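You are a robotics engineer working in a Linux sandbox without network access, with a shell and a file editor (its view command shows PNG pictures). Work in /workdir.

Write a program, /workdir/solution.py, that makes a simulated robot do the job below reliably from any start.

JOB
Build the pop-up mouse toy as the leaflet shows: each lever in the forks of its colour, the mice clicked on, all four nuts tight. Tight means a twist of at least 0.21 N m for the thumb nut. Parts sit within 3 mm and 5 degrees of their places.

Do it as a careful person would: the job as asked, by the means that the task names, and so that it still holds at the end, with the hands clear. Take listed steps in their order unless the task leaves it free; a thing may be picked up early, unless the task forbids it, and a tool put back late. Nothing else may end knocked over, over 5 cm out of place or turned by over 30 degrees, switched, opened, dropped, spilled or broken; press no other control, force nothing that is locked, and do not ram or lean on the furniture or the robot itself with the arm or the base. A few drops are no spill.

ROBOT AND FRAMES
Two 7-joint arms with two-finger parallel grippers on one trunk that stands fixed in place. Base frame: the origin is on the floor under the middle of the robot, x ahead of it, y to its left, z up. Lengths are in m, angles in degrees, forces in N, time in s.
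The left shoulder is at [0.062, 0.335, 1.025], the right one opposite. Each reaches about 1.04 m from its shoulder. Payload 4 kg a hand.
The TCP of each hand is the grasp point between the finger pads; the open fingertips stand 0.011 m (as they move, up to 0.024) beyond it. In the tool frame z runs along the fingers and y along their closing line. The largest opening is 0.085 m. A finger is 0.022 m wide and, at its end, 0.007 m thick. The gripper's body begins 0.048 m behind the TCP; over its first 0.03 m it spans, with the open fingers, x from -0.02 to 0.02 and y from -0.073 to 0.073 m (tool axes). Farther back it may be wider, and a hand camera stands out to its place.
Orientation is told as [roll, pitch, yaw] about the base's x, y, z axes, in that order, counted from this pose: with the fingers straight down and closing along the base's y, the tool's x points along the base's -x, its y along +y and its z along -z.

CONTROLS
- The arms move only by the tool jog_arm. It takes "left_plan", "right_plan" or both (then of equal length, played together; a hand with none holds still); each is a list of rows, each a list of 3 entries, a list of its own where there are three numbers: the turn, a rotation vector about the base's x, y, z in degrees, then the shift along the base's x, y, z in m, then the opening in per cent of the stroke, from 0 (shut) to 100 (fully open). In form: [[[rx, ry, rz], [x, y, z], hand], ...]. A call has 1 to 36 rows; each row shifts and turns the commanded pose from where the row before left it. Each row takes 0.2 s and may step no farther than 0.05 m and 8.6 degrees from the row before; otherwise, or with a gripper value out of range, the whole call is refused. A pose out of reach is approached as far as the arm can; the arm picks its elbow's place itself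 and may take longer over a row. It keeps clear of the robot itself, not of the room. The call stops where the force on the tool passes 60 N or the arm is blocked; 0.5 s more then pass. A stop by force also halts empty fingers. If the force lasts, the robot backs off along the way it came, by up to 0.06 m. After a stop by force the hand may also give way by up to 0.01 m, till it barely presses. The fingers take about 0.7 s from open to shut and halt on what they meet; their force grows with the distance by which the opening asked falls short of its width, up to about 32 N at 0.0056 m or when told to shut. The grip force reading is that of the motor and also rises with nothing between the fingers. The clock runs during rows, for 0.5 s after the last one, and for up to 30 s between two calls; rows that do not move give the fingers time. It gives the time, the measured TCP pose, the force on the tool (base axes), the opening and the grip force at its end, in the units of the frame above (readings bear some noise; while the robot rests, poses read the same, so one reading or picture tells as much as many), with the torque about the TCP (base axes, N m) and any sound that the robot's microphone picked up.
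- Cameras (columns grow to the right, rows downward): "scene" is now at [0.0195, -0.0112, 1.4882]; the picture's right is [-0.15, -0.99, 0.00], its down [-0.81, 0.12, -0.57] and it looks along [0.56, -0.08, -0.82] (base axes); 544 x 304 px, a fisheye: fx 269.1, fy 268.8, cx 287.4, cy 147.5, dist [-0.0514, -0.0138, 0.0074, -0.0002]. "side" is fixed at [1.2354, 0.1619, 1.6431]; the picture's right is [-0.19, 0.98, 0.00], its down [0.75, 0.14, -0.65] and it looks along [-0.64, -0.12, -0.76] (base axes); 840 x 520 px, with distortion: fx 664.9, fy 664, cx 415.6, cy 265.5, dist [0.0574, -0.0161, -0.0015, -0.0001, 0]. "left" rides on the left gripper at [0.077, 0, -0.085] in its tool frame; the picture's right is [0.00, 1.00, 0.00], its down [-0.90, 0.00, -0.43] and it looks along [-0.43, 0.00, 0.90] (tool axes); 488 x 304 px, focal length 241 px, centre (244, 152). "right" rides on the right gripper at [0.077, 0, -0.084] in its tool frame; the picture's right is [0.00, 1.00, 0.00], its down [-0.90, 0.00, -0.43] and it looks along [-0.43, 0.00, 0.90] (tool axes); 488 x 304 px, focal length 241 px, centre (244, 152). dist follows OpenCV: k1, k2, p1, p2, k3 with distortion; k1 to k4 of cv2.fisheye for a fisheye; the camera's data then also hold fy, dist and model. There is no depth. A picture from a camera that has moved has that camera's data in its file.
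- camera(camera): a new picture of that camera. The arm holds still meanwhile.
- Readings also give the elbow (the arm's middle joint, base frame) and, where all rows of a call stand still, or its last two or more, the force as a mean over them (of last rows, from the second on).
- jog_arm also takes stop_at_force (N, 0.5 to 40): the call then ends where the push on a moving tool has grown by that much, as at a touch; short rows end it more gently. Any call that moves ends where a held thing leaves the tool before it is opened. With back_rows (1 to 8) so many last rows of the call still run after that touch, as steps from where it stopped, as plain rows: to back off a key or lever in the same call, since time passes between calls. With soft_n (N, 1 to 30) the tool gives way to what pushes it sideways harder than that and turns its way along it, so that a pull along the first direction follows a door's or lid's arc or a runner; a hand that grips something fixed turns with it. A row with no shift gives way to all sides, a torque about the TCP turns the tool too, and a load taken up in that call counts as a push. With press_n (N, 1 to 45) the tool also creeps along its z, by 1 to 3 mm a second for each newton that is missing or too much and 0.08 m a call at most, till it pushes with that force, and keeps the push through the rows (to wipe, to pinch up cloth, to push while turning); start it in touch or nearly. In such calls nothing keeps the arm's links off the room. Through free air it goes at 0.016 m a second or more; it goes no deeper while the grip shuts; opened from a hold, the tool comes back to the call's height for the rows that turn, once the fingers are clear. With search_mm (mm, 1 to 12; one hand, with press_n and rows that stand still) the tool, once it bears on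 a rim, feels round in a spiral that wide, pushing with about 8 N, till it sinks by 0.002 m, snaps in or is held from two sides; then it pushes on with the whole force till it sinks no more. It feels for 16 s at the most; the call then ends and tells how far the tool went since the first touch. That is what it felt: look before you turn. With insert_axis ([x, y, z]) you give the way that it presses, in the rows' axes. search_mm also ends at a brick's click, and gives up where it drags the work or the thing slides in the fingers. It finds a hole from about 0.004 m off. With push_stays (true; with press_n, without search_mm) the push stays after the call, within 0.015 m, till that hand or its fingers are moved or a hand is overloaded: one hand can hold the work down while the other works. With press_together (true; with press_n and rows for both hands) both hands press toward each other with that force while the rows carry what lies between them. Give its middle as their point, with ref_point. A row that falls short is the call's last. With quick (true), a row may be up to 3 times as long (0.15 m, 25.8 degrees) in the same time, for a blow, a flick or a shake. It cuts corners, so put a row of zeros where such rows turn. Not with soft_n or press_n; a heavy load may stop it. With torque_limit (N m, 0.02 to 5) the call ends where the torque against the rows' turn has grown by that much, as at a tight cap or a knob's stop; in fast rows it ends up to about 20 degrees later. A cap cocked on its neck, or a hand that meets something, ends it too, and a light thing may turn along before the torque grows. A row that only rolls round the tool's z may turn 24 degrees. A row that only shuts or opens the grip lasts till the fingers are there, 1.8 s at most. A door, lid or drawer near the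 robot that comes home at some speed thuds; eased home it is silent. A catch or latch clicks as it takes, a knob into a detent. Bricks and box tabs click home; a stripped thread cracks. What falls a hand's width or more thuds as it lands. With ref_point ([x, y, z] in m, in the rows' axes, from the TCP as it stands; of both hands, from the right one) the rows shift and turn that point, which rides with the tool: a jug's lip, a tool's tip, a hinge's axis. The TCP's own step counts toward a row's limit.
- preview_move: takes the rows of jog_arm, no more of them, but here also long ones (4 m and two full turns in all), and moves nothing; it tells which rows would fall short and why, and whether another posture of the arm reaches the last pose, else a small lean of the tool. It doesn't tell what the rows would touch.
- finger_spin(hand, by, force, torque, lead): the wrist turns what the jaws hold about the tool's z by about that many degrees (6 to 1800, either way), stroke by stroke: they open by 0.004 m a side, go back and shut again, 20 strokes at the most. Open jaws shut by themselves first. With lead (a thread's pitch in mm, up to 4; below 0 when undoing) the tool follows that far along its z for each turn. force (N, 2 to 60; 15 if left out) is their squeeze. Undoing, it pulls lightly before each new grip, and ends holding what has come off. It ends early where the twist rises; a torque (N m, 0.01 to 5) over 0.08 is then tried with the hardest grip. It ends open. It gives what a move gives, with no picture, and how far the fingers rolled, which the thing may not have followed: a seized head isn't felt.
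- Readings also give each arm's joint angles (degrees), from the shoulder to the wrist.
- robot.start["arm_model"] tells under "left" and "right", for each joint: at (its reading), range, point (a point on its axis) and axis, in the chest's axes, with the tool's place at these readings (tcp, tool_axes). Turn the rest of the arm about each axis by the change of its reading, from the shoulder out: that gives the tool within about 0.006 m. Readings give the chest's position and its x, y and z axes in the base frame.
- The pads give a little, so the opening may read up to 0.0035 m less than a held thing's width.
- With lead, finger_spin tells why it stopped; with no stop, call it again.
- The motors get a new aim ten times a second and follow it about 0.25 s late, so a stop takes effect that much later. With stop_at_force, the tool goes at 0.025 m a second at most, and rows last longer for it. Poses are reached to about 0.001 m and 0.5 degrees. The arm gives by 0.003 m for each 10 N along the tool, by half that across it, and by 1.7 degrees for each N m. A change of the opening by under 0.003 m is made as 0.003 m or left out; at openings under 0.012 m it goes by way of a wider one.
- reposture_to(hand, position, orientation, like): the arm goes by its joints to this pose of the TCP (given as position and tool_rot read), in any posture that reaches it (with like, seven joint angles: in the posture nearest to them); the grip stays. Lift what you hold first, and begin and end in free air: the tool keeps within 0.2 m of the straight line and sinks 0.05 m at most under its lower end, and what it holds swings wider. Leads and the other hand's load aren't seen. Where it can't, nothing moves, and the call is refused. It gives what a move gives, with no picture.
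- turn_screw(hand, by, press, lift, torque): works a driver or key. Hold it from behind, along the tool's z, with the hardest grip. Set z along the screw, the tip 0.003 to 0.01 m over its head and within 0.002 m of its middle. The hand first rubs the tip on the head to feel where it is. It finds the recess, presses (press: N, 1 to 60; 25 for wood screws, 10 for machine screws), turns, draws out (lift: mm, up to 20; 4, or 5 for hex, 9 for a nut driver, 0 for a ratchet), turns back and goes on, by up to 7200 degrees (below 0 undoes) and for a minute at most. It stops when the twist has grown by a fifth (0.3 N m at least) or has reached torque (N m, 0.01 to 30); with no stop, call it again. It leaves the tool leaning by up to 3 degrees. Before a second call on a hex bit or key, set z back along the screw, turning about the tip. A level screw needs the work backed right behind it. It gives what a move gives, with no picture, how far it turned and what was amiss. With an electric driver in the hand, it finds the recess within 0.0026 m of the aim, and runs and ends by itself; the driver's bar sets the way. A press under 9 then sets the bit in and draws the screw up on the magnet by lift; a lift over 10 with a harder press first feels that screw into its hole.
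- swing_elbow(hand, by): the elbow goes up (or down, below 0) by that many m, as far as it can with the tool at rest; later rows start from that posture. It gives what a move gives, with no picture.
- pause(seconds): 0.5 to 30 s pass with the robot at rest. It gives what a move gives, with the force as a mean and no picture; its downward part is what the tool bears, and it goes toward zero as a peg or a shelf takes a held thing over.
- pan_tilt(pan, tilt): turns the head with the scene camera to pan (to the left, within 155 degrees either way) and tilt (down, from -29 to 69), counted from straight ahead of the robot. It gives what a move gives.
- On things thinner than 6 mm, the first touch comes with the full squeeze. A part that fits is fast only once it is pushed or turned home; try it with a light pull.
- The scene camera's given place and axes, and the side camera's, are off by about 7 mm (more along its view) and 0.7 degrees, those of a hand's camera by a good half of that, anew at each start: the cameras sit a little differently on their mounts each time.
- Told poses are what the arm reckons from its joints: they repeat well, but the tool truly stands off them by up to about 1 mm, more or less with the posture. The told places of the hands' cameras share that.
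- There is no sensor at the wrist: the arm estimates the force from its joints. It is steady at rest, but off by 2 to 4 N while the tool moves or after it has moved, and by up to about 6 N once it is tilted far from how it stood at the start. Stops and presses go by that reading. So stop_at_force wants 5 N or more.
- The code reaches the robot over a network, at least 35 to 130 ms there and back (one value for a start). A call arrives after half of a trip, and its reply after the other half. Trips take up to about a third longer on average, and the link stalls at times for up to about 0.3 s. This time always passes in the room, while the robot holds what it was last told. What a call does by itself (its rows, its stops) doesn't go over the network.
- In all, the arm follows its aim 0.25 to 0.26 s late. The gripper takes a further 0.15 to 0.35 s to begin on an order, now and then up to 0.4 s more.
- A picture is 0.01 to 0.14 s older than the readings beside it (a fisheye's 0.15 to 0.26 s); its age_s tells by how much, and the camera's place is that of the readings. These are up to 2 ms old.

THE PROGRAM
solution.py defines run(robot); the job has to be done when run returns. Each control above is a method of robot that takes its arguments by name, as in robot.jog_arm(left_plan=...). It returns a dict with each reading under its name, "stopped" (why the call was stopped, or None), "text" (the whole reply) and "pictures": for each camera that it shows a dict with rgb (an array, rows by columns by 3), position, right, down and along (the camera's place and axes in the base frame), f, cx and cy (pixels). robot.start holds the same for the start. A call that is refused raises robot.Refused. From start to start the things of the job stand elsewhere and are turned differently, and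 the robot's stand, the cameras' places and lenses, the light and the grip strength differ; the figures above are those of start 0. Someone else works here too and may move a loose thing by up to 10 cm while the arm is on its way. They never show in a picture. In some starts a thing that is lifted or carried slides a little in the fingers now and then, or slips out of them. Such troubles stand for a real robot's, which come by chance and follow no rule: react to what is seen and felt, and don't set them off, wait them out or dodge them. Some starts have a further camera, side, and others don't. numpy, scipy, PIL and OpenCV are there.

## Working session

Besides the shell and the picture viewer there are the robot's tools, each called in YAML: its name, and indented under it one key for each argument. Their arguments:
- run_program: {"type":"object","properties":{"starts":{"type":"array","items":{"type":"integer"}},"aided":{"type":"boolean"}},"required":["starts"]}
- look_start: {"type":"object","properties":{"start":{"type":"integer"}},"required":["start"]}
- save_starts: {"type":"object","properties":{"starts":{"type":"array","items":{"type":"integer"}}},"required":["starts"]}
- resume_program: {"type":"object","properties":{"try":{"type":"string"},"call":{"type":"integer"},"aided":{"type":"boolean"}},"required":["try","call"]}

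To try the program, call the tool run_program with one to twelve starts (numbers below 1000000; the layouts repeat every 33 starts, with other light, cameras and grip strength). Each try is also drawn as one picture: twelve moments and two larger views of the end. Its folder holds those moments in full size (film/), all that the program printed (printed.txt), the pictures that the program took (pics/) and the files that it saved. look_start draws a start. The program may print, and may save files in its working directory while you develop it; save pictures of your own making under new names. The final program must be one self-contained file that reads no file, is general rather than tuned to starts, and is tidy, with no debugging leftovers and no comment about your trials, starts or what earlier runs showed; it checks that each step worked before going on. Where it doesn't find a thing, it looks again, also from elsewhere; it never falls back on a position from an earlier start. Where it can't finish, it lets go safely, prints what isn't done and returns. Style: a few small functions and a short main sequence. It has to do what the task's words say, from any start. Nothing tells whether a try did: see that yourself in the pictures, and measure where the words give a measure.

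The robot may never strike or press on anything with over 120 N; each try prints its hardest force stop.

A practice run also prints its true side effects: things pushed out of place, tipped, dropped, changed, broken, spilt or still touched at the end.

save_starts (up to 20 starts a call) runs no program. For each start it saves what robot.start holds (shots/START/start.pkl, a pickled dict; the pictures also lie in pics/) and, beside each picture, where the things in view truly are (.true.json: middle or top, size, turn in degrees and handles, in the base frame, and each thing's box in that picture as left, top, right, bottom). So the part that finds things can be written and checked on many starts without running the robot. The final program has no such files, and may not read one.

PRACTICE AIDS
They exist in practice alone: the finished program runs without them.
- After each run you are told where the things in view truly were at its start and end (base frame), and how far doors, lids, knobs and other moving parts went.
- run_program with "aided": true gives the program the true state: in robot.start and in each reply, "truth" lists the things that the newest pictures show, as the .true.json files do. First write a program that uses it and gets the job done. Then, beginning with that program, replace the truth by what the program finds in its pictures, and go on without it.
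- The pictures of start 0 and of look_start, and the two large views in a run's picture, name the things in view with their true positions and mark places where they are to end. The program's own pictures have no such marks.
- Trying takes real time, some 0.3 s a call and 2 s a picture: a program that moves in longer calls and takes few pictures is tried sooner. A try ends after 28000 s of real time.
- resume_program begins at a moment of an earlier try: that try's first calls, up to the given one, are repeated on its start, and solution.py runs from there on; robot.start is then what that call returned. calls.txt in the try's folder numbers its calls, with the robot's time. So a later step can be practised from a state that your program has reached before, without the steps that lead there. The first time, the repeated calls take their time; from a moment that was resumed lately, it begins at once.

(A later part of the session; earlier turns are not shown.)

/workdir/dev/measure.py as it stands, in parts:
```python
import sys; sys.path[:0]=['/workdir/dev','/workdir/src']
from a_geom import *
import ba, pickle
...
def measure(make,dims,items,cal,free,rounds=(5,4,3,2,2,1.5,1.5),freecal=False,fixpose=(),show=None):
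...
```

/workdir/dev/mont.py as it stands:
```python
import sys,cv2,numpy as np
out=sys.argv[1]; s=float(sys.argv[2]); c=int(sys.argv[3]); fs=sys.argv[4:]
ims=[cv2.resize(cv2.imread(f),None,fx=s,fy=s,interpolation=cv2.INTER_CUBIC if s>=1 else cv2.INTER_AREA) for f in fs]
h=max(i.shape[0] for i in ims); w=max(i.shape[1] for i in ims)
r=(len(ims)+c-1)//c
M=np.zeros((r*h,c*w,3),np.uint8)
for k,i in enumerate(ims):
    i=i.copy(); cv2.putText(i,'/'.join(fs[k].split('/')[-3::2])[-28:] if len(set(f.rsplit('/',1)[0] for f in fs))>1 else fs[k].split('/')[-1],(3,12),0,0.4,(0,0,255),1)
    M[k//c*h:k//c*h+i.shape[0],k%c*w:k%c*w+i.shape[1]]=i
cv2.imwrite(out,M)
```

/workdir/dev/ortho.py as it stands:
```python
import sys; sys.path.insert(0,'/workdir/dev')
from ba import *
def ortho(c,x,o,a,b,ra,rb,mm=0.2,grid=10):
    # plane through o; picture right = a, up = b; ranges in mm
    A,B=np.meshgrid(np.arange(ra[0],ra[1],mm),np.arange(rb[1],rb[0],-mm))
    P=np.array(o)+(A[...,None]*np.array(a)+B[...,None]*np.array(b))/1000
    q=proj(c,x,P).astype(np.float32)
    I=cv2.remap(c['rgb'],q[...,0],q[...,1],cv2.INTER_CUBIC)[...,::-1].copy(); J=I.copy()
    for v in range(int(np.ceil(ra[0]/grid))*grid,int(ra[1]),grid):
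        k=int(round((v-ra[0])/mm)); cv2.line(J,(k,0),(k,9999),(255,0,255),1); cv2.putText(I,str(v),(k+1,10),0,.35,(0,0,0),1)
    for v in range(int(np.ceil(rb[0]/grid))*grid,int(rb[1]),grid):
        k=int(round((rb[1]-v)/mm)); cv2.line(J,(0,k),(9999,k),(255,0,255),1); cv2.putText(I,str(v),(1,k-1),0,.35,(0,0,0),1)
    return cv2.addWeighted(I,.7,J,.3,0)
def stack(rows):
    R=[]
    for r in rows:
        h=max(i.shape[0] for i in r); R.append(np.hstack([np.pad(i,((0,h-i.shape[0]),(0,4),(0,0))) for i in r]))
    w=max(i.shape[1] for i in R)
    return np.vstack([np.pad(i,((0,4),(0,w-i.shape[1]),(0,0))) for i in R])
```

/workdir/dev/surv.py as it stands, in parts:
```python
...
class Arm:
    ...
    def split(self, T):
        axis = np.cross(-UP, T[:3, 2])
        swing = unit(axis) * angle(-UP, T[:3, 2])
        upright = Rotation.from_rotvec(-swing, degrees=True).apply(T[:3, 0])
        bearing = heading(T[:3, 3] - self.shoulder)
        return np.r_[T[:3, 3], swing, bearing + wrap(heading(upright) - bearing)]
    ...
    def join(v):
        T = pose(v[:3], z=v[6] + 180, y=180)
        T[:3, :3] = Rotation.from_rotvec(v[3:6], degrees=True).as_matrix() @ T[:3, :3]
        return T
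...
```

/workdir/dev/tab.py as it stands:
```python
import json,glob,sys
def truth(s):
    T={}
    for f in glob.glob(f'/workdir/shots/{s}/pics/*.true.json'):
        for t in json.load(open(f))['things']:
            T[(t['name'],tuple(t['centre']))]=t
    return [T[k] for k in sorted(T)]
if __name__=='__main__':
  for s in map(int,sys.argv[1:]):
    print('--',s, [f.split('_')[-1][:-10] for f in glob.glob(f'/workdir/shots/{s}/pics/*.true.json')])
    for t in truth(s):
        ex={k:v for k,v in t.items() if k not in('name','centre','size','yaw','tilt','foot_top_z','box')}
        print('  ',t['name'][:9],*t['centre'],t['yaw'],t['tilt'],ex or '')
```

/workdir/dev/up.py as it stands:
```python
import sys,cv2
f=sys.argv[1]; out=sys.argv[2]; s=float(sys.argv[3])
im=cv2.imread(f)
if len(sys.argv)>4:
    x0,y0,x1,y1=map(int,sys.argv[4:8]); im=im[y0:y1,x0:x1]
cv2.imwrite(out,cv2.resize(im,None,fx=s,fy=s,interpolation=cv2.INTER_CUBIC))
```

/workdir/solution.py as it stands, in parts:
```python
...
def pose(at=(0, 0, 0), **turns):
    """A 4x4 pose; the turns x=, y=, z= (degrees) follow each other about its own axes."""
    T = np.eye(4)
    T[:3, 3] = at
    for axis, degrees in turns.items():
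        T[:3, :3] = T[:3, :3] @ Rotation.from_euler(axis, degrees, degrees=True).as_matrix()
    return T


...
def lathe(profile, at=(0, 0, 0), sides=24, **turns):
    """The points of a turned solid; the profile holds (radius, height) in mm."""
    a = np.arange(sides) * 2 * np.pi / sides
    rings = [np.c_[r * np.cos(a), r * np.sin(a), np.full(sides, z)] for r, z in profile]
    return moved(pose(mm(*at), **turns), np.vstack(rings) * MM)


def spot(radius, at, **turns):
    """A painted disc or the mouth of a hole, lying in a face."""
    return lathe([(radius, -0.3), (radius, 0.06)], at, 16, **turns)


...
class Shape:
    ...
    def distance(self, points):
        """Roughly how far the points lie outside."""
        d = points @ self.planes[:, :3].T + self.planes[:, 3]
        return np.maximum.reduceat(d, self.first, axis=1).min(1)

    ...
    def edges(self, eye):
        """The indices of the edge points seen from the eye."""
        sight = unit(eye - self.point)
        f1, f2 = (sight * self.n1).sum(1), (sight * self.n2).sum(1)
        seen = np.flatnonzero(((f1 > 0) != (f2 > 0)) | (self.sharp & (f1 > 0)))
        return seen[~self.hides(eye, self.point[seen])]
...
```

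View /tmp/a.png

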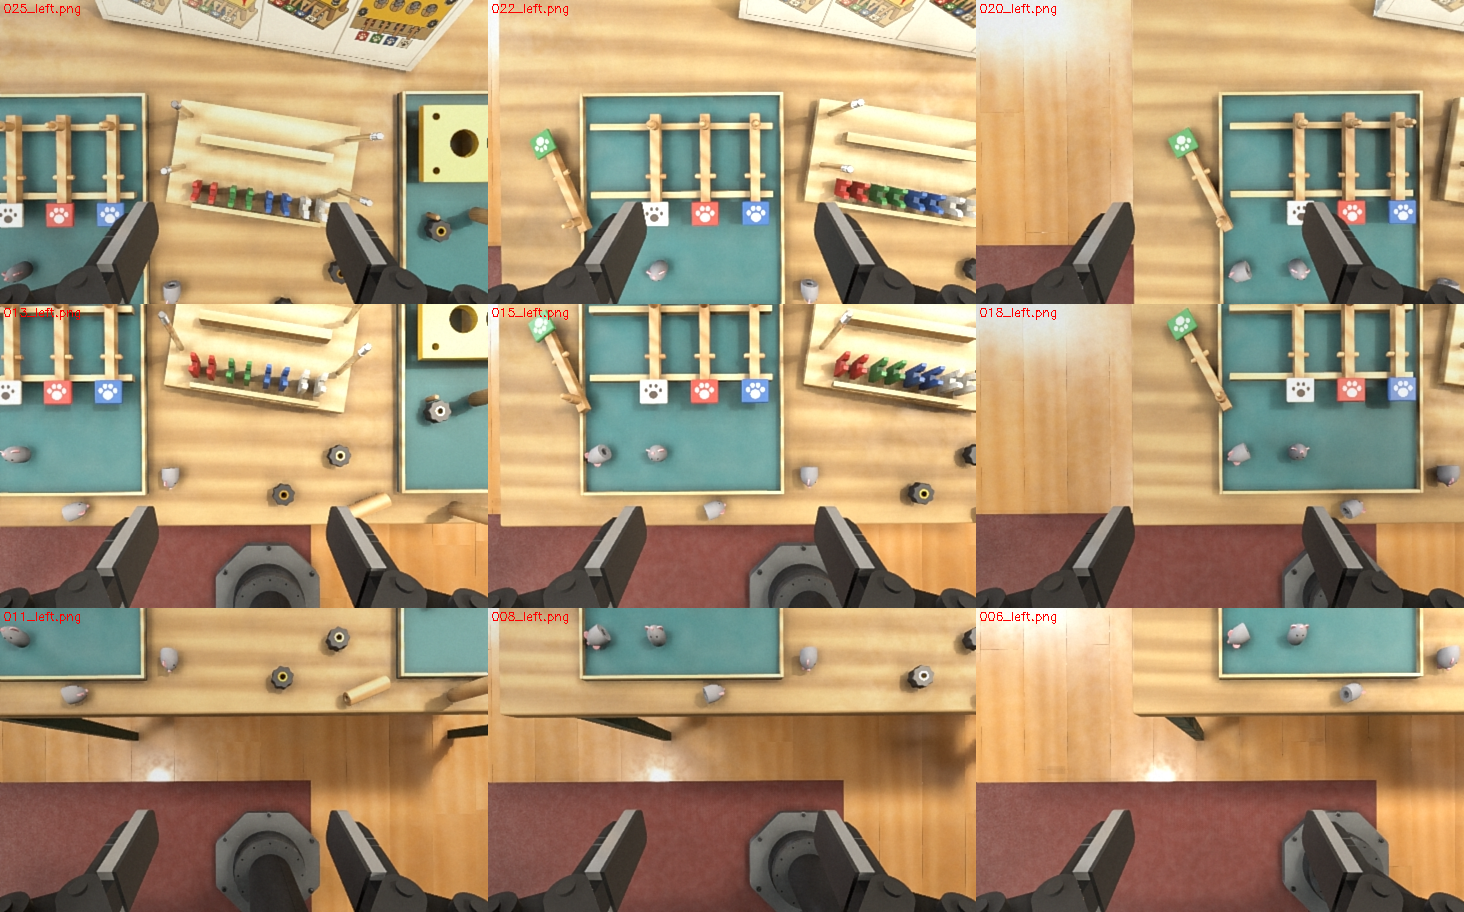

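View /tmp/b.png

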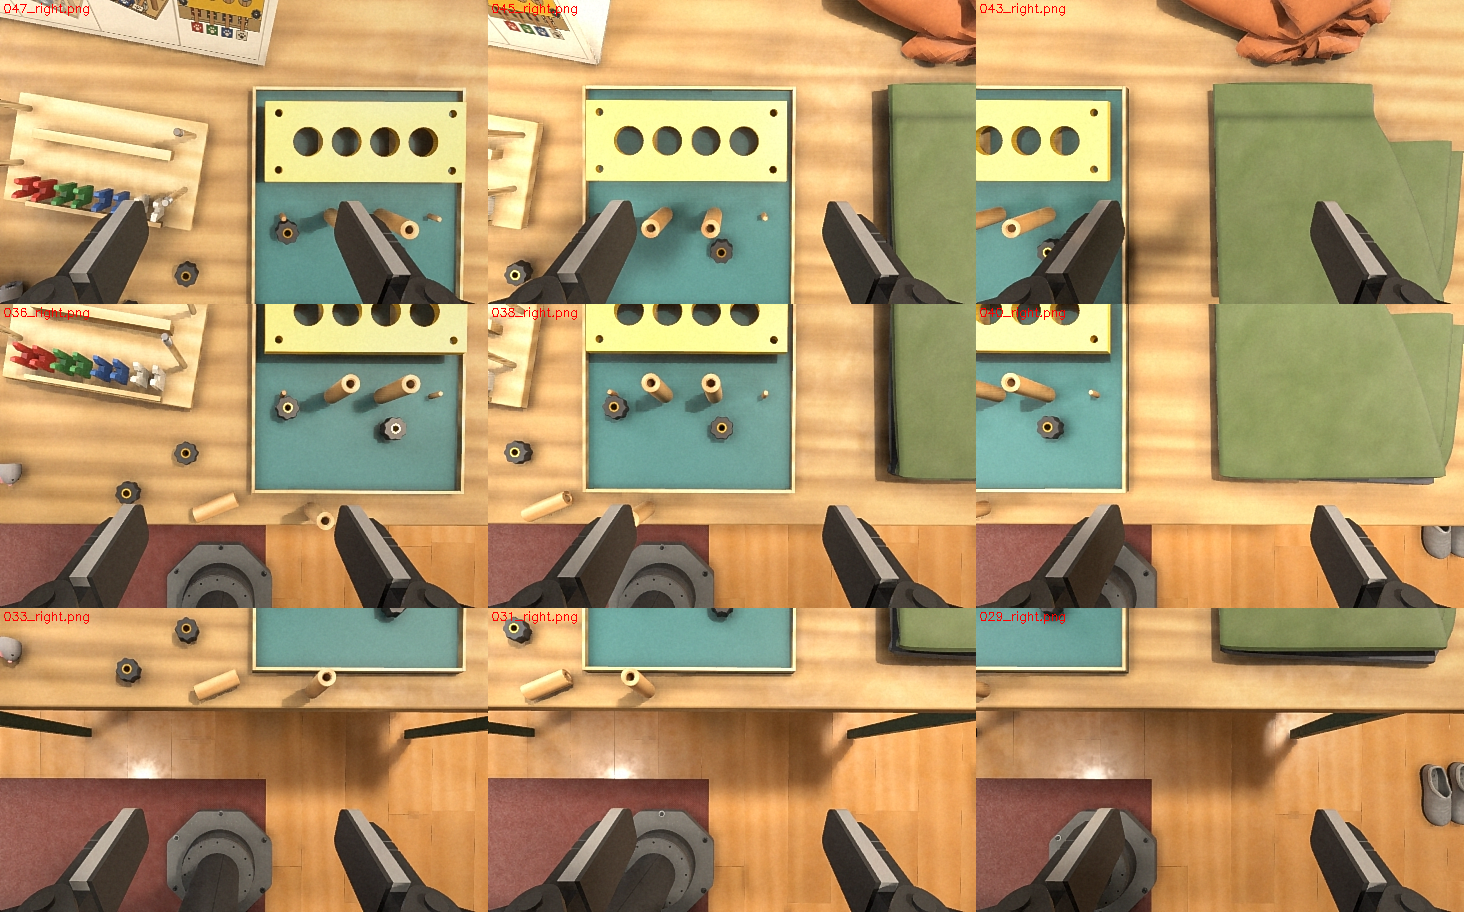

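```bash
cd /workdir && cp src/a_geom.py dev/old_geom.py && sed -i 's/from a_geom import/from old_geom import/' dev/measure.py && cat > src/a_geom.py <<'EOF'
from functools import lru_cache
from itertools import product

import cv2
import numpy as np
from scipy.spatial import ConvexHull, cKDTree
from scipy.spatial.transform import Rotation

# ---------------------------------------------------------------- geometry
MM = 0.001
UP = np.array([0.0, 0.0, 1.0])
norm = np.linalg.norm


def pose(at=(0, 0, 0), **turns):
    """A 4x4 pose; the turns x=, y=, z= (degrees) follow each other about its own axes."""
    T = np.eye(4)
    T[:3, 3] = at
    if turns:
        T[:3, :3] = Rotation.from_euler("".join(turns).upper(), [list(turns.values())], degrees=True).as_matrix()[0]
    return T


def mm(*values):
    return np.array(values, float) * MM


def inv(T):
    return np.linalg.inv(T)


def moved(T, points):
    return np.asarray(points) @ T[:3, :3].T + T[:3, 3]


def shifted(T, by):
    return pose(by) @ T


def turned(T, rotation_vector, about):
    D = pose(about)
    D[:3, :3] = Rotation.from_rotvec(rotation_vector, degrees=True).as_matrix()
    return D @ shifted(T, -np.asarray(about))


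def turn_between(A, B):
    return Rotation.from_matrix(B[:3, :3] @ A[:3, :3].T).as_rotvec(degrees=True)


def unit(v):
    return v / (norm(v, axis=-1, keepdims=True) + 1e-12)


def heading(v):
    return np.degrees(np.arctan2(v[..., 1], v[..., 0]))


def wrap(degrees):
    return (degrees + 180) % 360 - 180


def angle(a, b):
    return np.degrees(np.arccos(np.clip(unit(a) @ unit(b), -1, 1)))


def box(xs, ys, zs):
    return np.array(list(product(xs, ys, zs)), float) * MM


def lathe(profile, at=(0, 0, 0), sides=24, **turns):
    """The points of a turned solid; the profile holds (radius, height) in mm."""
    a = np.arange(sides) * 2 * np.pi / sides
    rings = [np.c_[r * np.cos(a), r * np.sin(a), np.full(sides, z)] for r, z in profile]
    return moved(pose(mm(*at), **turns), np.vstack(rings) * MM)


def spot(radius, at, proud=0.06, **turns):
    """A painted disc or the mouth of a hole, lying in a face."""
    return lathe([(radius, -0.3), (radius, proud)], at, 16, **turns)


def ball(radius, at):
    return lathe([(radius * np.cos(a), radius * np.sin(a)) for a in (-1.2, -0.6, 0, 0.6, 1.2)], at, 10)


class Solid:
    """A union of convex hulls."""

    def __init__(self, *pieces):
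        self.hulls = [ConvexHull(points) for points in pieces]
        planes = [np.unique(h.equations.round(7), axis=0) for h in self.hulls]
        self.planes = np.vstack(planes)
        self.first = np.cumsum([0] + [len(p) for p in planes[:-1]])
        self.corners = np.vstack(pieces)
        self.middle = (self.corners.min(0) + self.corners.max(0)) / 2
        self.radius = norm(self.corners - self.middle, axis=1).max()

    def distance(self, points):
        """Roughly how far the points lie outside."""
        d = points @ self.planes[:, :3].T + self.planes[:, 3]
        return np.maximum.reduceat(d, self.first, axis=1).min(1)

    def hides(self, eye, points, margin=0.3 * MM):
        """Whether the solid lies between the eye and each point."""
        length = norm(points - eye, axis=1, keepdims=True)
        rays = (points - eye) / length
        hidden = norm(np.cross(rays, self.middle - eye), axis=1) < self.radius
        rate = (rays[hidden] @ self.planes[:, :3].T + 1e-9).astype(np.float32)
        t = -(self.planes[:, :3] @ eye + self.planes[:, 3]).astype(np.float32) / rate
        enter = np.maximum.reduceat(np.where(rate < 0, t, 0), self.first, axis=1)
        leave = np.minimum.reduceat(np.where(rate > 0, t, 9), self.first, axis=1)
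        hidden[hidden] = (np.minimum(leave, length[hidden] - margin) - enter > 0.1 * MM).any(1)
        return hidden


class Shape(Solid):
    """Coloured convex pieces, with points along their edges and on their faces."""

    def __init__(self, *pieces, pitch=1.5 * MM):
        super().__init__(*(points for _, points in pieces))
        rows = [row for hull in self.hulls for row in self.edge_points(hull, pitch)]
        point, along, n1, n2 = map(np.array, zip(*rows))
        bend = (n1 * n2).sum(1, keepdims=True)
        bare = np.ones(len(point), bool)
        for a, b in ((n1, n2), (n2, n1)):
            bare &= self.distance(point + 3e-5 * (a - unit(b - bend * a))) > 0
        self.point, self.along, self.n1, self.n2 = (a[bare] for a in (point, along, n1, n2))
        self.sharp = bend[bare, 0] < 0.75
        rows = [(c, *row) for (c, _), hull in zip(pieces, self.hulls) for row in self.face_points(hull, 2 * pitch)]
        colour, skin, normal = map(np.array, zip(*rows))
        bare = self.distance(skin + 3e-5 * normal) > 0
        self.colour, self.skin, self.normal = colour[bare], skin[bare], normal[bare]
        self.cloud = np.vstack([self.skin, self.point[self.sharp]])

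    @staticmethod
    def edge_points(hull, pitch):
        for i, k in product(range(len(hull.simplices)), range(3)):
            j = hull.neighbors[i, k]
            n1, n2 = hull.equations[i, :3], hull.equations[j, :3]
            if j > i and n1 @ n2 < 0.9999:
                a, b = hull.points[np.delete(hull.simplices[i], k)]
                count = int(np.ceil(norm(b - a) / pitch - 0.3))
                for t in (np.arange(count) + 0.5) / max(count, 1):
                    yield a + t * (b - a), unit(b - a), n1, n2

    @staticmethod
    def face_points(hull, pitch):
        a, b, c = hull.points[hull.simplices].transpose(1, 0, 2)
        area = np.cumsum(norm(np.cross(b - a, c - a), axis=1))
        count = max(int(hull.area / pitch ** 2), 24)
        k = np.searchsorted(area, (np.arange(count) + 0.5) / count * area[-1])
        weights = np.random.default_rng(0).dirichlet((1, 1, 1), count)
        return zip(np.einsum("nk,nkd->nd", weights, hull.points[hull.simplices[k]]), hull.equations[k, :3])

    def edges(self, eye):
        """The indices of the edge points seen from the eye."""
        sight = unit(eye - self.point)
        f1, f2 = (sight * self.n1).sum(1), (sight * self.n2).sum(1)
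        seen = np.flatnonzero(((f1 > 0) != (f2 > 0)) | (self.sharp & (f1 > 0)))
        return seen[~self.hides(eye, self.point[seen])]

    def faces(self, eye):
        """The indices of the face points seen from the eye."""
        seen = np.flatnonzero((unit(eye - self.skin) * self.normal).sum(1) > 0.3)
        return seen[~self.hides(eye, self.skin[seen])]
EOF
cat > dev/q1.py <<'EOF'
# quick look: calibrate with the old routine, then ortho pictures of trays and leaflet
from measure import *
from ortho import ortho, stack
S,st=pickle.load(open('runs/008_start100/shots.pkl','rb'))
print(st.keys()); print({k:v for k,v in S[0].items() if k not in('rgb','truth')})
import scipy; print(scipy.__version__, np.__version__, cv2.__version__)
x=np.zeros(6)
a=ortho(S[7],x,[.72,.33,.763],[0,-1,0],[1,0,0],(-170,170),(-170,130),mm=.5,grid=20)
b=ortho(S[16],x,[.72,-.25,.763],[0,-1,0],[1,0,0],(-170,170),(-170,130),mm=.5,grid=20)
cv2.imwrite('/tmp/a.png',stack([[a,b]]))
EOF
python dev/q1.py; python dev/up.py 2>&1 | head -5; python dev/mont.py /tmp/b.png 2.4 1 runs/008_start100/pics/000_scene.png
```

```text
dict_keys(['stopped', 'text', 't', 'left_position', 'left_tool_rot', 'left_wrist_force', 'left_moment', 'left_finger_gap', 'left_finger_force', 'left_joint angles', 'left_elbow', 'right_position', 'right_tool_rot', 'right_wrist_force', 'right_moment', 'right_finger_gap', 'right_finger_force', 'right_joint angles', 'right_elbow', 'chest position', 'chest axes', 'head pan, tilt', 'pictures', 'arm_model'])
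{'position': array([0.453 , 0.4985, 1.0795]), 'right': array([-0.008 , -1.    , -0.0021]), 'down': array([-0.9999,  0.008 ,  0.0066]), 'along': array([-0.0066,  0.0022, -1.    ]), 'f': 240.9, 'cx': 244.0, 'cy': 152.0, 'age_s': 0.122, 'arm': 'left', 'tag': 'survey', 'tp': array([0.4199, 0.5001, 0.9702]), 'tR': array([[ 0.90553432, -0.00798618,  0.42419786],
       [-0.00790248, -0.99996686, -0.00195652],
       [ 0.42419942, -0.00158051, -0.90556742]]), 'gap': 0.0852}
1.16.1 2.3.5 4.12.0
Traceback (most recent call last):
  File "/workdir/dev/up.py", line 2, in <module>
    f=sys.argv[1]; out=sys.argv[2]; s=float(sys.argv[3])
      ~~~~~~~~^^^
IndexError: list index out of range
```

View /tmp/a.png

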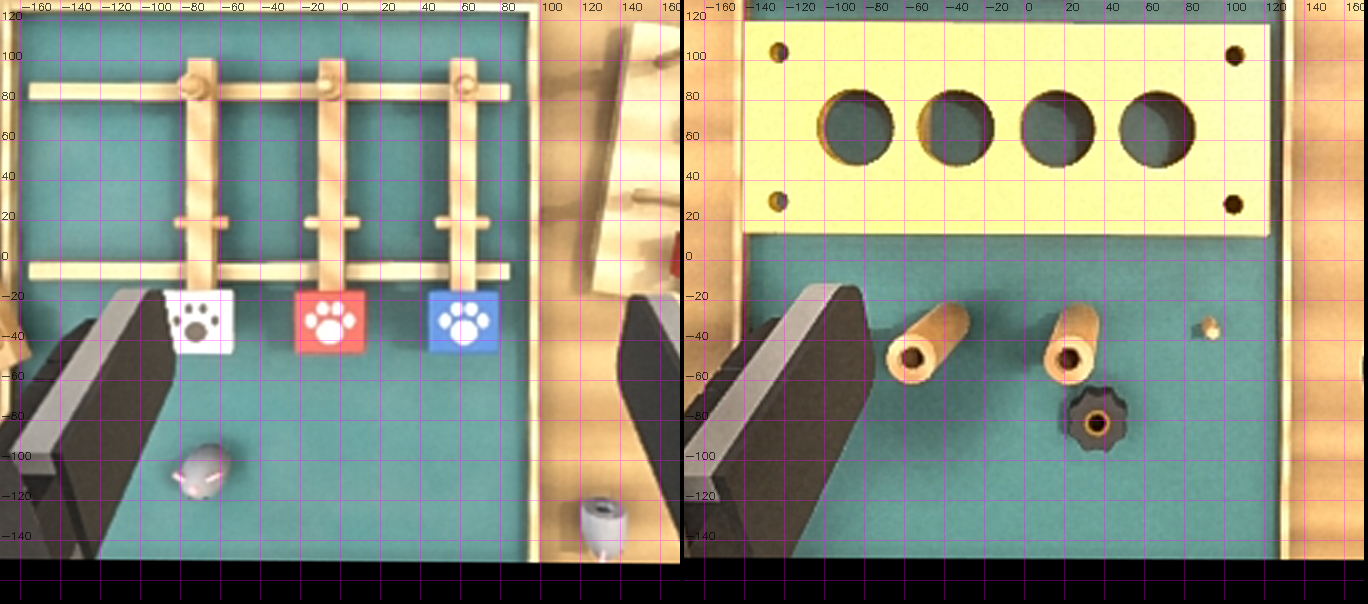

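View /tmp/b.png

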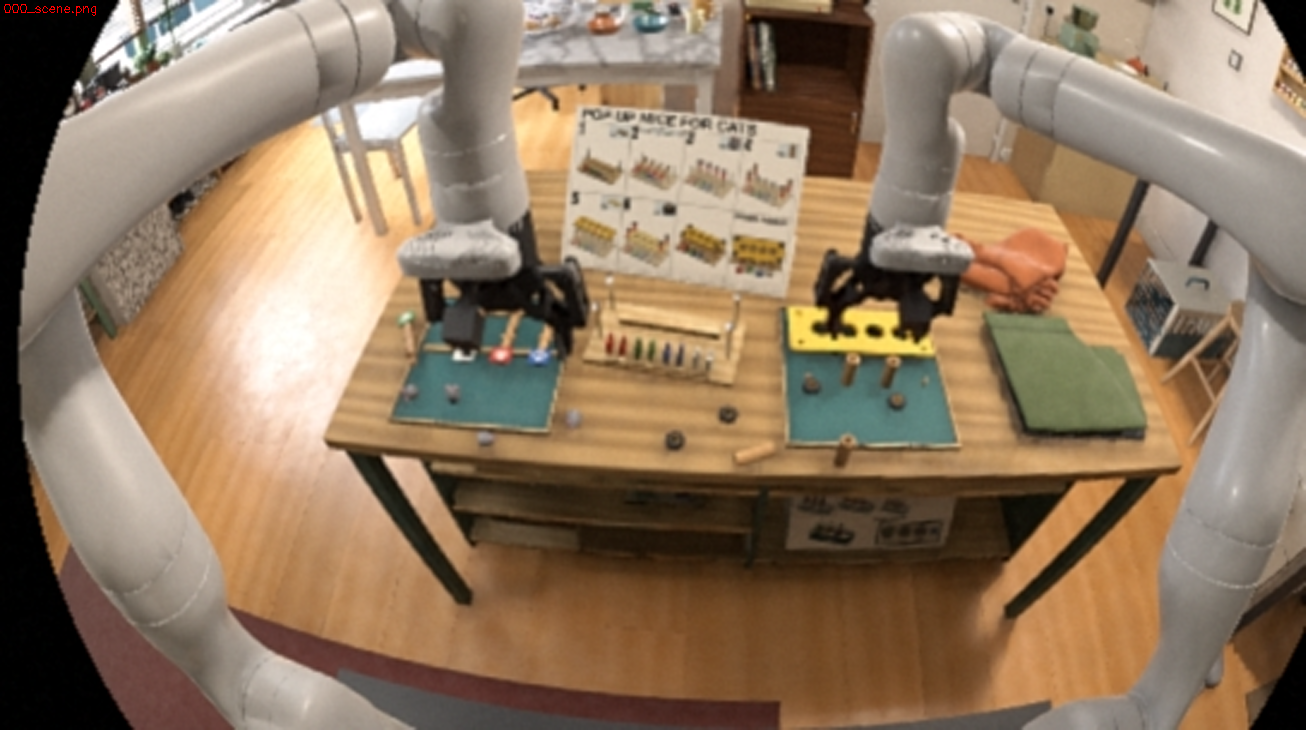

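```bash
cd /workdir && cat > src/b_parts.py <<'EOF'


# ---------------------------------------------------------------- the things, in mm
TABLE = 0.750
ROWS = {"red": 69, "green": 23, "blue": -23, "white": -69}
STUDS = list(product((50, -18), (104, -104)))


def base_shape():
    pieces = [("wood", box((-69, 69), (-120, 120), (0, 12))), ("wood", box((16, 28), (-84, 84), (12, 28))),
              ("wood", box((-68, -62), (-84, 84), (12, 21.5)))]
    pieces += [("", lathe([(4, 12), (4, 89), (3, 90)], (u, v, 0), 16)) for u, v in STUDS]
    horn = [(11, 30), (11, 42), (7, 42), (3.4, 37), (3.4, 30)]
    for (colour, row), side in product(ROWS.items(), (-1, 1)):
        faces = (row + 7.2 * side, row + 14 * side)
        pieces.append((colour, box((-54, -32), faces, (12, 30))))
        pieces += [(colour, np.array([mm(-43 + end * u, v, z) for v in faces for u, z in horn])) for end in (-1, 1)]
    return Shape(*pieces, pitch=2.5 * MM)


def lever_shape(colour):
    paw = "dark" if colour == "white" else "white"
    toes = [(paw, spot(2.75, (u, side * v, 9))) for side in (-1, 1) for u, v in ((-46.1, 9.15), (-40.5, 3.45))]
    return Shape(("wood", box((-62, 80), (-6, 6), (-5, 5))), (colour, box((-62, -32), (-17, 17), (5, 9))),
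                 ("wood", lathe([(3, -13), (3, 13)], sides=12, x=90)), ("wood", lathe([(6, 5), (6, 17)], (65, 0, 0))),
                 ("wood", lathe([(3.5, 17), (3.5, 25), (2.3, 27)], (65, 0, 0), 16)),
                 (paw, spot(5.8, (-51.7, 0, 9))), *toes, pitch=2 * MM)


def mouse_shape():
    pieces = [("grey", lathe([(11, 0), (11, 10), (10.4, 14), (8.5, 18), (5.6, 22), (2.3, 25)])),
              ("pink", ball(2.1, (0, 0, 25.4))), ("", spot(5.3, (0, 0, 0), x=180)),
              ("dark", spot(3.3, (0, 0, 0), 0.1, x=180))]
    for side in (-1, 1):
        pieces += [("pink", lathe([(4.4, -0.85), (4.4, 0.85)], (3.7, side * 7.1, 18.2), 12, z=-14 * side, y=90)),
                   ("dark", ball(1.3, (-6.6, side * 3.6, 18.5)))]
    return Shape(*pieces, pitch=1.2 * MM)


def spacer_shape():
    return Shape(("wood", lathe([(10, -28), (10, 28)])), ("dark", spot(5, (0, 0, 28))),
                 ("dark", spot(5, (0, 0, -28), x=180)))


def board_shape():
    return Shape(("yellow", box((-48, 48), (-120, 120), (0, 8))),
                 *[("", lathe([(17.85, 7.7), (17.85, 8.06)], (0, v, 0), 40)) for v in ROWS.values()],
                 *[("", spot(4.65, (u - 16, v, 8))) for u, v in STUDS], pitch=2.5 * MM)


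def nut_shape():
    lobes = [("dark", lathe([(3.5, -7.5), (3.5, 7.5)], moved(pose(z=a), [11, 0, 0]), 12)) for a in range(0, 360, 45)]
    ends = [piece for z, x in ((7.5, 0), (-7.5, 180)) for piece in
            (("brass", spot(6.2, (0, 0, z), x=x)), ("dark", spot(4, (0, 0, z), 0.12, x=x)))]
    return Shape(("dark", lathe([(12.5, -7.5), (12.5, 7.5)], sides=16)), *lobes, *ends, pitch=1.2 * MM)


def fingertip(gap):
    """How far the fingertips stand beyond the TCP at this opening (mm)."""
    return np.interp(gap, (0, 25, 40, 60, 85), (24, 24, 22.5, 19, 11))


@lru_cache(None)
def hand_solid(gap):
    g, tip = gap / 2, fingertip(gap)
    pieces = [box((-31, 31), (-43, 43), (-100, -48)), lathe([(40, -100), (48, -330)], sides=12),
              box((30, 99), (-15, 15), (-117, -78)), box((-58, -30), (-18, 18), (-126, -79)),
              box((20, 75), (-48, 48), (-200, -140))]
    for s in (-1, 1):
        pieces += [np.vstack([box((-7.5, 7.5), (s * g, s * (g + 7)), [tip]),
                              box((-11, 11), (s * g, s * (g + 7.5)), (tip - 38, tip - 4))]),
                   np.vstack([box((-8, 8), (s * g, s * (g + 13)), (tip - 38, tip - 16)), box((-8, 8), [s * (g + 7.5)], [tip - 9])]),
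                   np.vstack([box((-20, 20), (s * (g - 8), s * (g + 20)), [tip - 39]),
                              box((-20, 20), (s * 10, s * max(g + 32, 62)), (tip - 50, -85))])]
    return Solid(*pieces)


class FingerOutline:
    """Edges of the open fingers that the hand's own camera sees, in the tool frame."""
    LINES = [[9.91, -49.02, 7.09, 9.96, -43.93, 6.92], [7.36, -42.54, 10.19, -5.19, -42.54, 10.22],
             [-11.36, -42.55, 6.45, -11.46, -42.54, -25.34], [11.06, -43.16, 4.17, 11.19, -43.06, -25.89],
             [11.06, -48.11, 5.33, 11.06, -48.35, -24.02], [10.97, -48.32, -27.69, 10.86, -44.66, -27.51],
             [11.61, -49.8, 0.05, 11.86, -55.3, -4.99], [7.56, -54.24, -12.83, 7.03, -54.72, -24.96],
             [25.71, -34.86, -33.13, 25.13, -34.06, -29.96], [13.15, -43.37, -30.69, 13.13, -43.45, -34.27],
             [19.74, -38.04, -30.86, 18.11, -41.43, -31.22], [11.52, -68.22, -34.57, 10.48, -70.75, -33.17]]

    def __init__(self):
        ends = np.reshape(self.LINES, (-1, 2, 3)) * MM
        a, b = np.vstack([ends, ends * [1, -1, 1]]).transpose(1, 0, 2)
        self.point = np.linspace(a, b, 7).reshape(-1, 3)
        self.along = np.tile(unit(b - a), (7, 1))

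    def edges(self, eye):
        return np.arange(len(self.point))
EOF
cat > src/c_vision.py <<'EOF'


# ---------------------------------------------------------------- seeing
# Hue (degrees), saturation and brightness of each colour.
COLOURS = {"red": ((-15, 17), (0.4, 2), (0.25, 2)), "green": ((84, 140), (0.25, 2), (0.2, 2)),
           "blue": ((198, 240), (0.28, 2), (0.25, 2)), "white": (None, (-1, 0.17), (0.66, 2)),
           "grey": (None, (-1, 0.2), (0.3, 0.93)), "dark": (None, (-1, 2), (-1, 0.45)),
           "pink": ((-45, 16), (0.12, 0.5), (0.4, 2)), "wood": ((22, 62), (0.2, 0.66), (0.4, 2)),
           "yellow": ((43, 70), (0.2, 2), (0.5, 2)), "teal": ((150, 195), (0.13, 0.55), (0.2, 2)),
           "brass": ((20, 65), (0.15, 2), (0.35, 2))}


def ramp(value, limits, width):
    return np.clip(np.minimum(value - limits[0], limits[1] - value) / width + 0.5, 0, 1)


def sample(image, pixels):
    flat = pixels.reshape(-1, pixels.shape[-2], 2).astype(np.float32)
    if not flat.size:
        return np.zeros(pixels.shape[:-1] + image.shape[2:])
    return cv2.remap(image, flat, None, cv2.INTER_LINEAR).reshape(pixels.shape[:-1] + image.shape[2:])


def camera_frame(picture):
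    T = pose(picture["position"])
    T[:3, :3] = Rotation.from_matrix(np.array([picture[k] for k in ("right", "down", "along")]).T).as_matrix()
    return T


class View:
    """A picture of a hand's camera: its colours, its edges, and the pixels that the hand leaves free."""

    def __init__(self, picture, frame, tool=None, gap=None):
        self.rgb = picture["rgb"].astype(np.float32)
        self.frame, self.eye = frame, frame[:3, 3]
        self.f, self.centre = picture["f"], np.array([picture["cx"], picture["cy"]]) - 0.5
        fine = cv2.GaussianBlur(cv2.resize(self.rgb, None, fx=2, fy=2, interpolation=cv2.INTER_CUBIC), (0, 0), 1)
        gx, gy = cv2.Sobel(fine, -1, 1, 0) / 4, cv2.Sobel(fine, -1, 0, 1) / 4
        self.tensor = np.dstack([(gx * gx).mean(2), (gx * gy).mean(2), (gy * gy).mean(2)])
        self.hsv = cv2.cvtColor(cv2.GaussianBlur(self.rgb, (0, 0), 0.6) / 255, cv2.COLOR_RGB2HSV)
        self.maps = {}
        self.free = np.pad(np.ones(np.subtract(self.rgb.shape[:2], 4), np.float32), 2)
        for hull in hand_solid(gap).hulls[-6:] if tool is not None else ():
            self.cover(moved(tool, hull.points))

    def cover(self, points):
        outline = cv2.convexHull(self.project(points).round().astype(np.int32))
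        cv2.fillConvexPoly(self.free, outline, 0)
        cv2.polylines(self.free, [outline], True, 0, 4)

    def project(self, points):
        local = (points - self.eye) @ self.frame[:3, :3]
        return local[..., :2] / np.maximum(local[..., 2:], 0.01) * self.f + self.centre

    def sees(self, points):
        return sample(self.free, self.project(np.atleast_2d(points))) > 0.5

    def colour(self, name):
        if name not in self.maps:
            hue, saturation, brightness = COLOURS[name]
            h, s, v = cv2.split(self.hsv)
            self.maps[name] = ramp(s, saturation, 0.08) * ramp(v, brightness, 0.15)
            if hue:
                self.maps[name] *= ramp(wrap(h - np.mean(hue)) + np.mean(hue), hue, 6).astype(np.float32)
        return self.maps[name]

    def strength(self, pixels, normals):
        """How strong an edge lies across each normal."""
        xx, xy, yy = np.moveaxis(sample(self.tensor, pixels * 2 + 0.5), -1, 0)
        nx, ny = normals[..., 0], normals[..., 1]
        across = xx * nx * nx + 2 * xy * nx * ny + yy * ny * ny
        return np.sqrt(np.maximum(across - 1.5 * (xx + yy - across), 0))

    def nearest_edges(self, pixels, normals, reach):
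        """The way along each normal to the likeliest edge, and the trust in it."""
        steps = np.arange(-reach - 1, reach + 1.01, 0.25)
        g = self.strength(pixels[:, None] + steps[:, None] * normals[:, None], normals[:, None])
        mid = g[:, 1:-1]
        merit = (mid > g[:, :-2]) * (mid >= g[:, 2:]) * mid / (mid + 10) * np.exp(-0.85 * (steps[1:-1] / reach) ** 2)
        k = merit.argmax(1)
        a, b, c = (g[np.arange(len(g)), k + i] for i in range(3))
        way = steps[k + 1] + 0.25 * np.clip(0.5 * (a - c) / (a - 2 * b + c - 1e-6), -1, 1)
        return way, (merit.max(1) > 0) * b ** 2 / (b ** 2 + 36)

    def bare(self, points, others):
        """Which points neither the hand nor other things hide."""
        free = self.sees(points) & (points[:, 2] > TABLE + 0.5 * MM)
        for thing in others:
            back = inv(thing.pose)
            free[free] = ~thing.shape.hides(moved(back, self.eye), moved(back, points[free]))
        return free

    def outline(self, shape, T, others=()):
        """The edge points of a shape that show in this view, with their normals in the picture."""
        k = shape.edges(moved(inv(T), self.eye))
        k = k[self.bare(moved(T, shape.point[k]), others)]
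        points = moved(T, shape.point[k])
        tangent = unit(self.project(points + 1e-4 * shape.along[k] @ T[:3, :3].T) - self.project(points))
        return points, tangent[:, ::-1] * [1, -1]


def fit(shape, T, views, spread, others=(), reaches=(4, 2.5, 1.5, 1.2), about=None, axes=np.eye(3)):
    """Slides a shape onto the edges in the views; spread is the trust in T (mm and degrees, by axis)."""
    about = moved(T, shape.middle) if about is None else about
    scale = np.kron(np.diag([MM, np.pi / 180]), axes) * np.array(spread, float)
    start, x = T, np.zeros(6)
    for reach in reaches:
        rows, ways, trusts = [], [], []
        for view in views:
            points, normals = view.outline(shape, T, others)
            pixels = view.project(points)
            way, trust = view.nearest_edges(pixels, normals, reach)
            depth = (points - view.eye) @ view.frame[:3, 2]
            pull = np.c_[normals * view.f, -((pixels - view.centre) * normals).sum(1)] @ view.frame[:3, :3].T / depth[:, None]
            rows.append(np.c_[pull, np.cross(points - about - scale[:3] @ x, pull)] @ scale)
            ways.append(way)
            trusts.append(trust)
        J, way, trust = map(np.concatenate, (rows, ways, trusts))
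        step = np.zeros(6)
        for _ in range(4):
            w = trust / (1 + ((way - J @ step) / (0.35 * reach)) ** 2)
            step = np.linalg.solve((J.T * w) @ J + np.eye(6), (J.T * w) @ way - x)
        x += step
        T = shifted(turned(start, np.degrees(scale[3:] @ x), about), scale[:3] @ x)
    return T


def calibrate(pictures, tools):
    """How the camera truly sits against its told place, from where the open fingers show."""
    mounts = [inv(tool) @ camera_frame(p) for p, tool in zip(pictures, tools)]
    mount = pose(np.mean(mounts, 0)[:3, 3])
    mount[:3, :3] = Rotation.from_matrix(np.mean(mounts, 0)[:3, :3]).as_matrix()
    dim = np.median([np.sqrt(np.minimum(p["rgb"].max(2), 130) / 130) * 255 for p in pictures], 0)
    view = View(dict(pictures[0], rgb=np.dstack([dim] * 3)), tools[0] @ mount)
    fingers = FingerOutline()
    points, normals = view.outline(fingers, tools[0])
    shifts = box(*[np.arange(-9, 9.1, 0.75)] * 3)
    g = view.strength(view.project(points + shifts[:, None]), normals)
    shift = shifts[(g / (g + 15)).mean(1).argmax()]
    T = fit(fingers, shifted(tools[0], shift), [view], (9, 9, 9, 0.8, 0.8, 0.8), reaches=(3, 2, 1.5, 1.5), about=view.eye)
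    return inv(mount) @ inv(T) @ view.frame @ BIAS


BIAS = np.eye(4)
EOF
cat > dev/lib.py <<'EOF'
import sys,pickle,glob,time,json,os
sys.path.insert(0,'/workdir/dev')
for _f in sorted(glob.glob('/workdir/src/[a-z]_*.py')): exec(compile(open(_f).read(),_f,'exec'))
np.set_printoptions(suppress=True,linewidth=200,precision=2)
from tab import truth
from ortho import stack
SURV=[100,101,104,107,110,119,122,123,125,128,129,131]
def toolof(c): T=np.eye(4); T[:3,:3]=c['tR']; T[:3,3]=c['tp']; return T
def survey_views(s):
    S,st=pickle.load(open(f'/workdir/runs/008_start{s}/shots.pkl','rb')); V=[]; F={}
    for a in('left','right'):
        P=[c for c in S if c['arm']==a]; F[a]=calibrate(P,[toolof(c) for c in P])
        for c in P: v=View(c,camera_frame(c)@F[a],toolof(c),85); v.arm=a; V.append(v)
    return V,F
def six(T): return np.r_[T[:3,3]*1000,Rotation.from_matrix(T[:3,:3]).as_euler('xyz',degrees=True)]
def draw(view,items,z=3,pad=8,box_=None):
    qs=[];cs=[]
    for shape,T in items:
        P,n=view.outline(shape,T); q=view.project(P); way,w=view.nearest_edges(q,n,1.5); qs.append(q); cs.append((abs(way)<.8)&(w>.3))
    q=np.vstack(qs); ok=np.concatenate(cs)
    if not len(q): return np.zeros((10,10,3),np.uint8)
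    lo=np.maximum(q.min(0)-pad,0).astype(int); hi=(q.max(0)+pad).astype(int)
    if box_: lo,hi=np.array(box_[:2]),np.array(box_[2:])
    I=cv2.resize(view.rgb[lo[1]:hi[1],lo[0]:hi[0],::-1].astype(np.uint8),None,fx=z,fy=z,interpolation=cv2.INTER_CUBIC)
    for p,o in zip((q-lo+.5)*z,ok): cv2.circle(I,(int(p[0]),int(p[1])),1 if z>2 else 0,(0,255,0) if o else (255,0,255),-1)
    return I
EOF
cat > dev/q2.py <<'EOF'
from lib import *
B=board_shape(); Ba=base_shape(); Lv={c:lever_shape(c) for c in ROWS}
out=[]
for s in SURV:
    t0=time.time(); V,F=survey_views(s); tr=truth(s%33); t1=time.time()
    print(s,'L',six(F['left']),'R',six(F['right']),round(t1-t0,1))
    for t in tr:
        c=np.array(t['centre'])
        if t['name']=='cheese board': sh,T,arms=B,pose(c-[0,0,.004],z=t['yaw']+90),['right']
        elif t['name']=='toy base': sh,T,arms=Ba,pose(c-[0,0,.045],z=t['yaw']+90),['left','right']
        elif t['name'].startswith('blue') and t['tilt']==0 and t['yaw']==-90: sh,T,arms=Lv['blue'],pose(c-[0.009,0,.011]),['left']
        else: continue
        for a in arms:
            G=fit(sh,T,[v for v in V if v.arm==a],(9,9,9,5,5,5),reaches=(5,4,2.5,1.5,1.2)); d=six(G)-six(T); out.append((t['name'][:4],a,d))
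for k in sorted(set(o[:2] for o in out)):
    D=np.array([o[2] for o in out if o[:2]==k]); print(k,len(D),D.mean(0),D.std(0))
EOF
cd dev && python q2.py
```

```text
100 L [-0.68 -2.9   0.24  0.07  0.18 -0.19] R [-0.29  0.19  9.1   0.13 -0.01  0.39] 2.9
101 L [-1.24 -1.22  2.05 -0.22  0.17  0.23] R [ 0.67  0.71 -3.01 -0.52 -0.05  0.4 ] 2.5
104 L [-4.59  0.91  0.09 -0.11 -0.21 -0.12] R [-2.05  3.32  6.21 -0.17  0.07  0.19] 2.5
107 L [-1.37 -2.64 -1.95 -0.35 -0.39 -0.3 ] R [ 2.74  3.72  2.61 -0.03 -0.49 -0.31] 2.5
110 L [-0.35 -1.99 -2.92 -0.19  0.12 -0.16] R [ 1.09  2.06 -3.99 -0.18 -0.06  0.04] 2.4
119 L [ 0.26  4.1   8.11 -0.05  0.38  0.18] R [ 3.85  3.06  4.03  0.08 -0.44  0.01] 2.5
122 L [-5.37  5.75  7.02  0.    0.13 -0.48] R [ 1.89 -2.56 -6.96 -0.22  0.47 -0.36] 2.5
123 L [ 0.06 -0.11  1.03  0.07 -0.22  0.04] R [-1.45  4.98  3.24 -0.23 -0.   -0.29] 2.2
125 L [-1.45  1.23  7.1   0.43 -0.27 -0.64] R [ 1.38  2.23  3.62 -0.2  -0.14  0.25] 2.3
128 L [1.05 3.32 3.31 0.11 0.07 0.01] R [-0.12  1.02 -6.75 -0.52 -0.01  0.09] 2.1
129 L [ 0.89  2.44 -0.83 -0.4  -0.12  0.12] R [ 3.87  3.88 -7.2  -0.34  0.15  0.05] 2.2
131 L [ 1.22  6.04 -0.77  0.2  -0.02 -0.23] R [ 1.59  0.74  2.78 -0.51 -0.11  0.32] 2.6
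('blue', 'left') 8 [-1.66 -0.23 -1.15  0.21  0.16  0.01] [1.15 0.88 0.75 0.29 0.14 0.1 ]
('chee', 'right') 12 [-1.16 -0.   -0.47  0.06 -0.05  0.01] [1.02 1.01 1.19 0.31 0.4  0.18]
('toy ', 'left') 12 [-1.92 -0.15 -0.32  0.01  0.2  -0.13] [1.4  0.9  1.32 0.21 0.29 0.19]
('toy ', 'right') 12 [-0.99  0.26  0.31  0.05  0.06 -0.2 ] [1.63 1.26 1.28 0.18 0.24 0.27]
```

```bash
cd /workdir && sed -i 's/^BIAS = np.eye(4)/BIAS = pose(mm(0, -1.3, -0.5))/' src/c_vision.py && cat > dev/q3.py <<'EOF'
import lib
from measure import *
from ortho import stack, ortho
def cams(s):
    V,F=lib.survey_views(s); S,_=pickle.load(open(f'/workdir/runs/008_start{s}/shots.pkl','rb'))
    for c,v in zip(S,V): c['position']=v.eye; c['right'],c['down'],c['along']=v.frame[:3,:3].T
    return S
def rims(g):
    a,b,h,t=g('a'),g('b'),g('h'),g('t')
    return [('w',box((s*a,s*(a-t)),(-b,b),(0,h))) for s in(1,-1)]+[('w',box((-a,a),(s*b,s*(b-t)),(0,h))) for s in(1,-1)]+[('t',box((-a+1,a-1),(-b+1,b-1),(0,5)))]
def left(d):
    g=lambda k:d[k]
    return rims(g)+[('w',box((u-g('rw'),u+g('rw')),(-g('rl'),g('rl')),(5,g('rh')))) for u in(g('r0'),g('r1'))]
def right(d):
    g=lambda k:d[k]
    return rims(g)+[('w',lathe([(g('pr'),5),(g('pr'),g('ph'))],(g('pu'),v,0),12)) for v in(-g('pv'),g('pv'))]
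S=cams(100); z=np.zeros(6)
d,T,_,i1=measure(left,dict(a=148,b=133,h=13,t=4,rw=4,rl=120,rh=14,r0=18,r1=103),[(pose([.70,.365,.75]),S[:9])],z,'all',rounds=(8,6,4,3,2,1.5),show=([7],2))
d,T,_,i2=measure(right,dict(a=150,b=137,h=13,t=4,pr=3.5,ph=17,pu=-10,pv=96),[(pose([.70,-.245,.75]),S[9:])],z,'all',rounds=(8,6,4,3,2,1.5),show=([4],2))
cv2.imwrite('/tmp/a.png',stack([i1+i2,[ortho(S[8],z,[.95,.0,.75],[0,-1,0],[1,0,0],(-220,220),(-120,120),mm=.7,grid=20),ortho(S[17],z,[.95,.0,.75],[0,-1,0],[1,0,0],(-220,220),(-120,120),mm=.7,grid=20)]]))
EOF
cd dev && python q3.py; cd ..; python dev/mont.py /tmp/b.png 1 3 runs/008_start{101,104,107,110,119,122,123,125,128}/pics/025_left.png
```

```text
{'a': 143.32, 'b': 130.9, 'h': 9.94, 't': 0.17, 'rw': -0.0, 'rl': 119.91, 'rh': 11.54, 'r0': 8.04, 'r1': 97.94}
med res 0.193 cal [  -0.      4.06 -132.27] [ 0.04 -0.05  0.17]
[704.3 365.3 883.4] [-0.04  0.03 -0.03]
{'a': 143.9, 'b': 133.39, 'h': -132.9, 't': 0.09, 'pr': 2.24, 'ph': -125.38, 'pu': -18.75, 'pv': 97.17}
med res 0.124 cal [   0.   -453.69    0.  ] [ 0.16 -0.89 -0.62]
[1158.  -242.3  890.8] [-0.37 -2.25 -0.  ]
```

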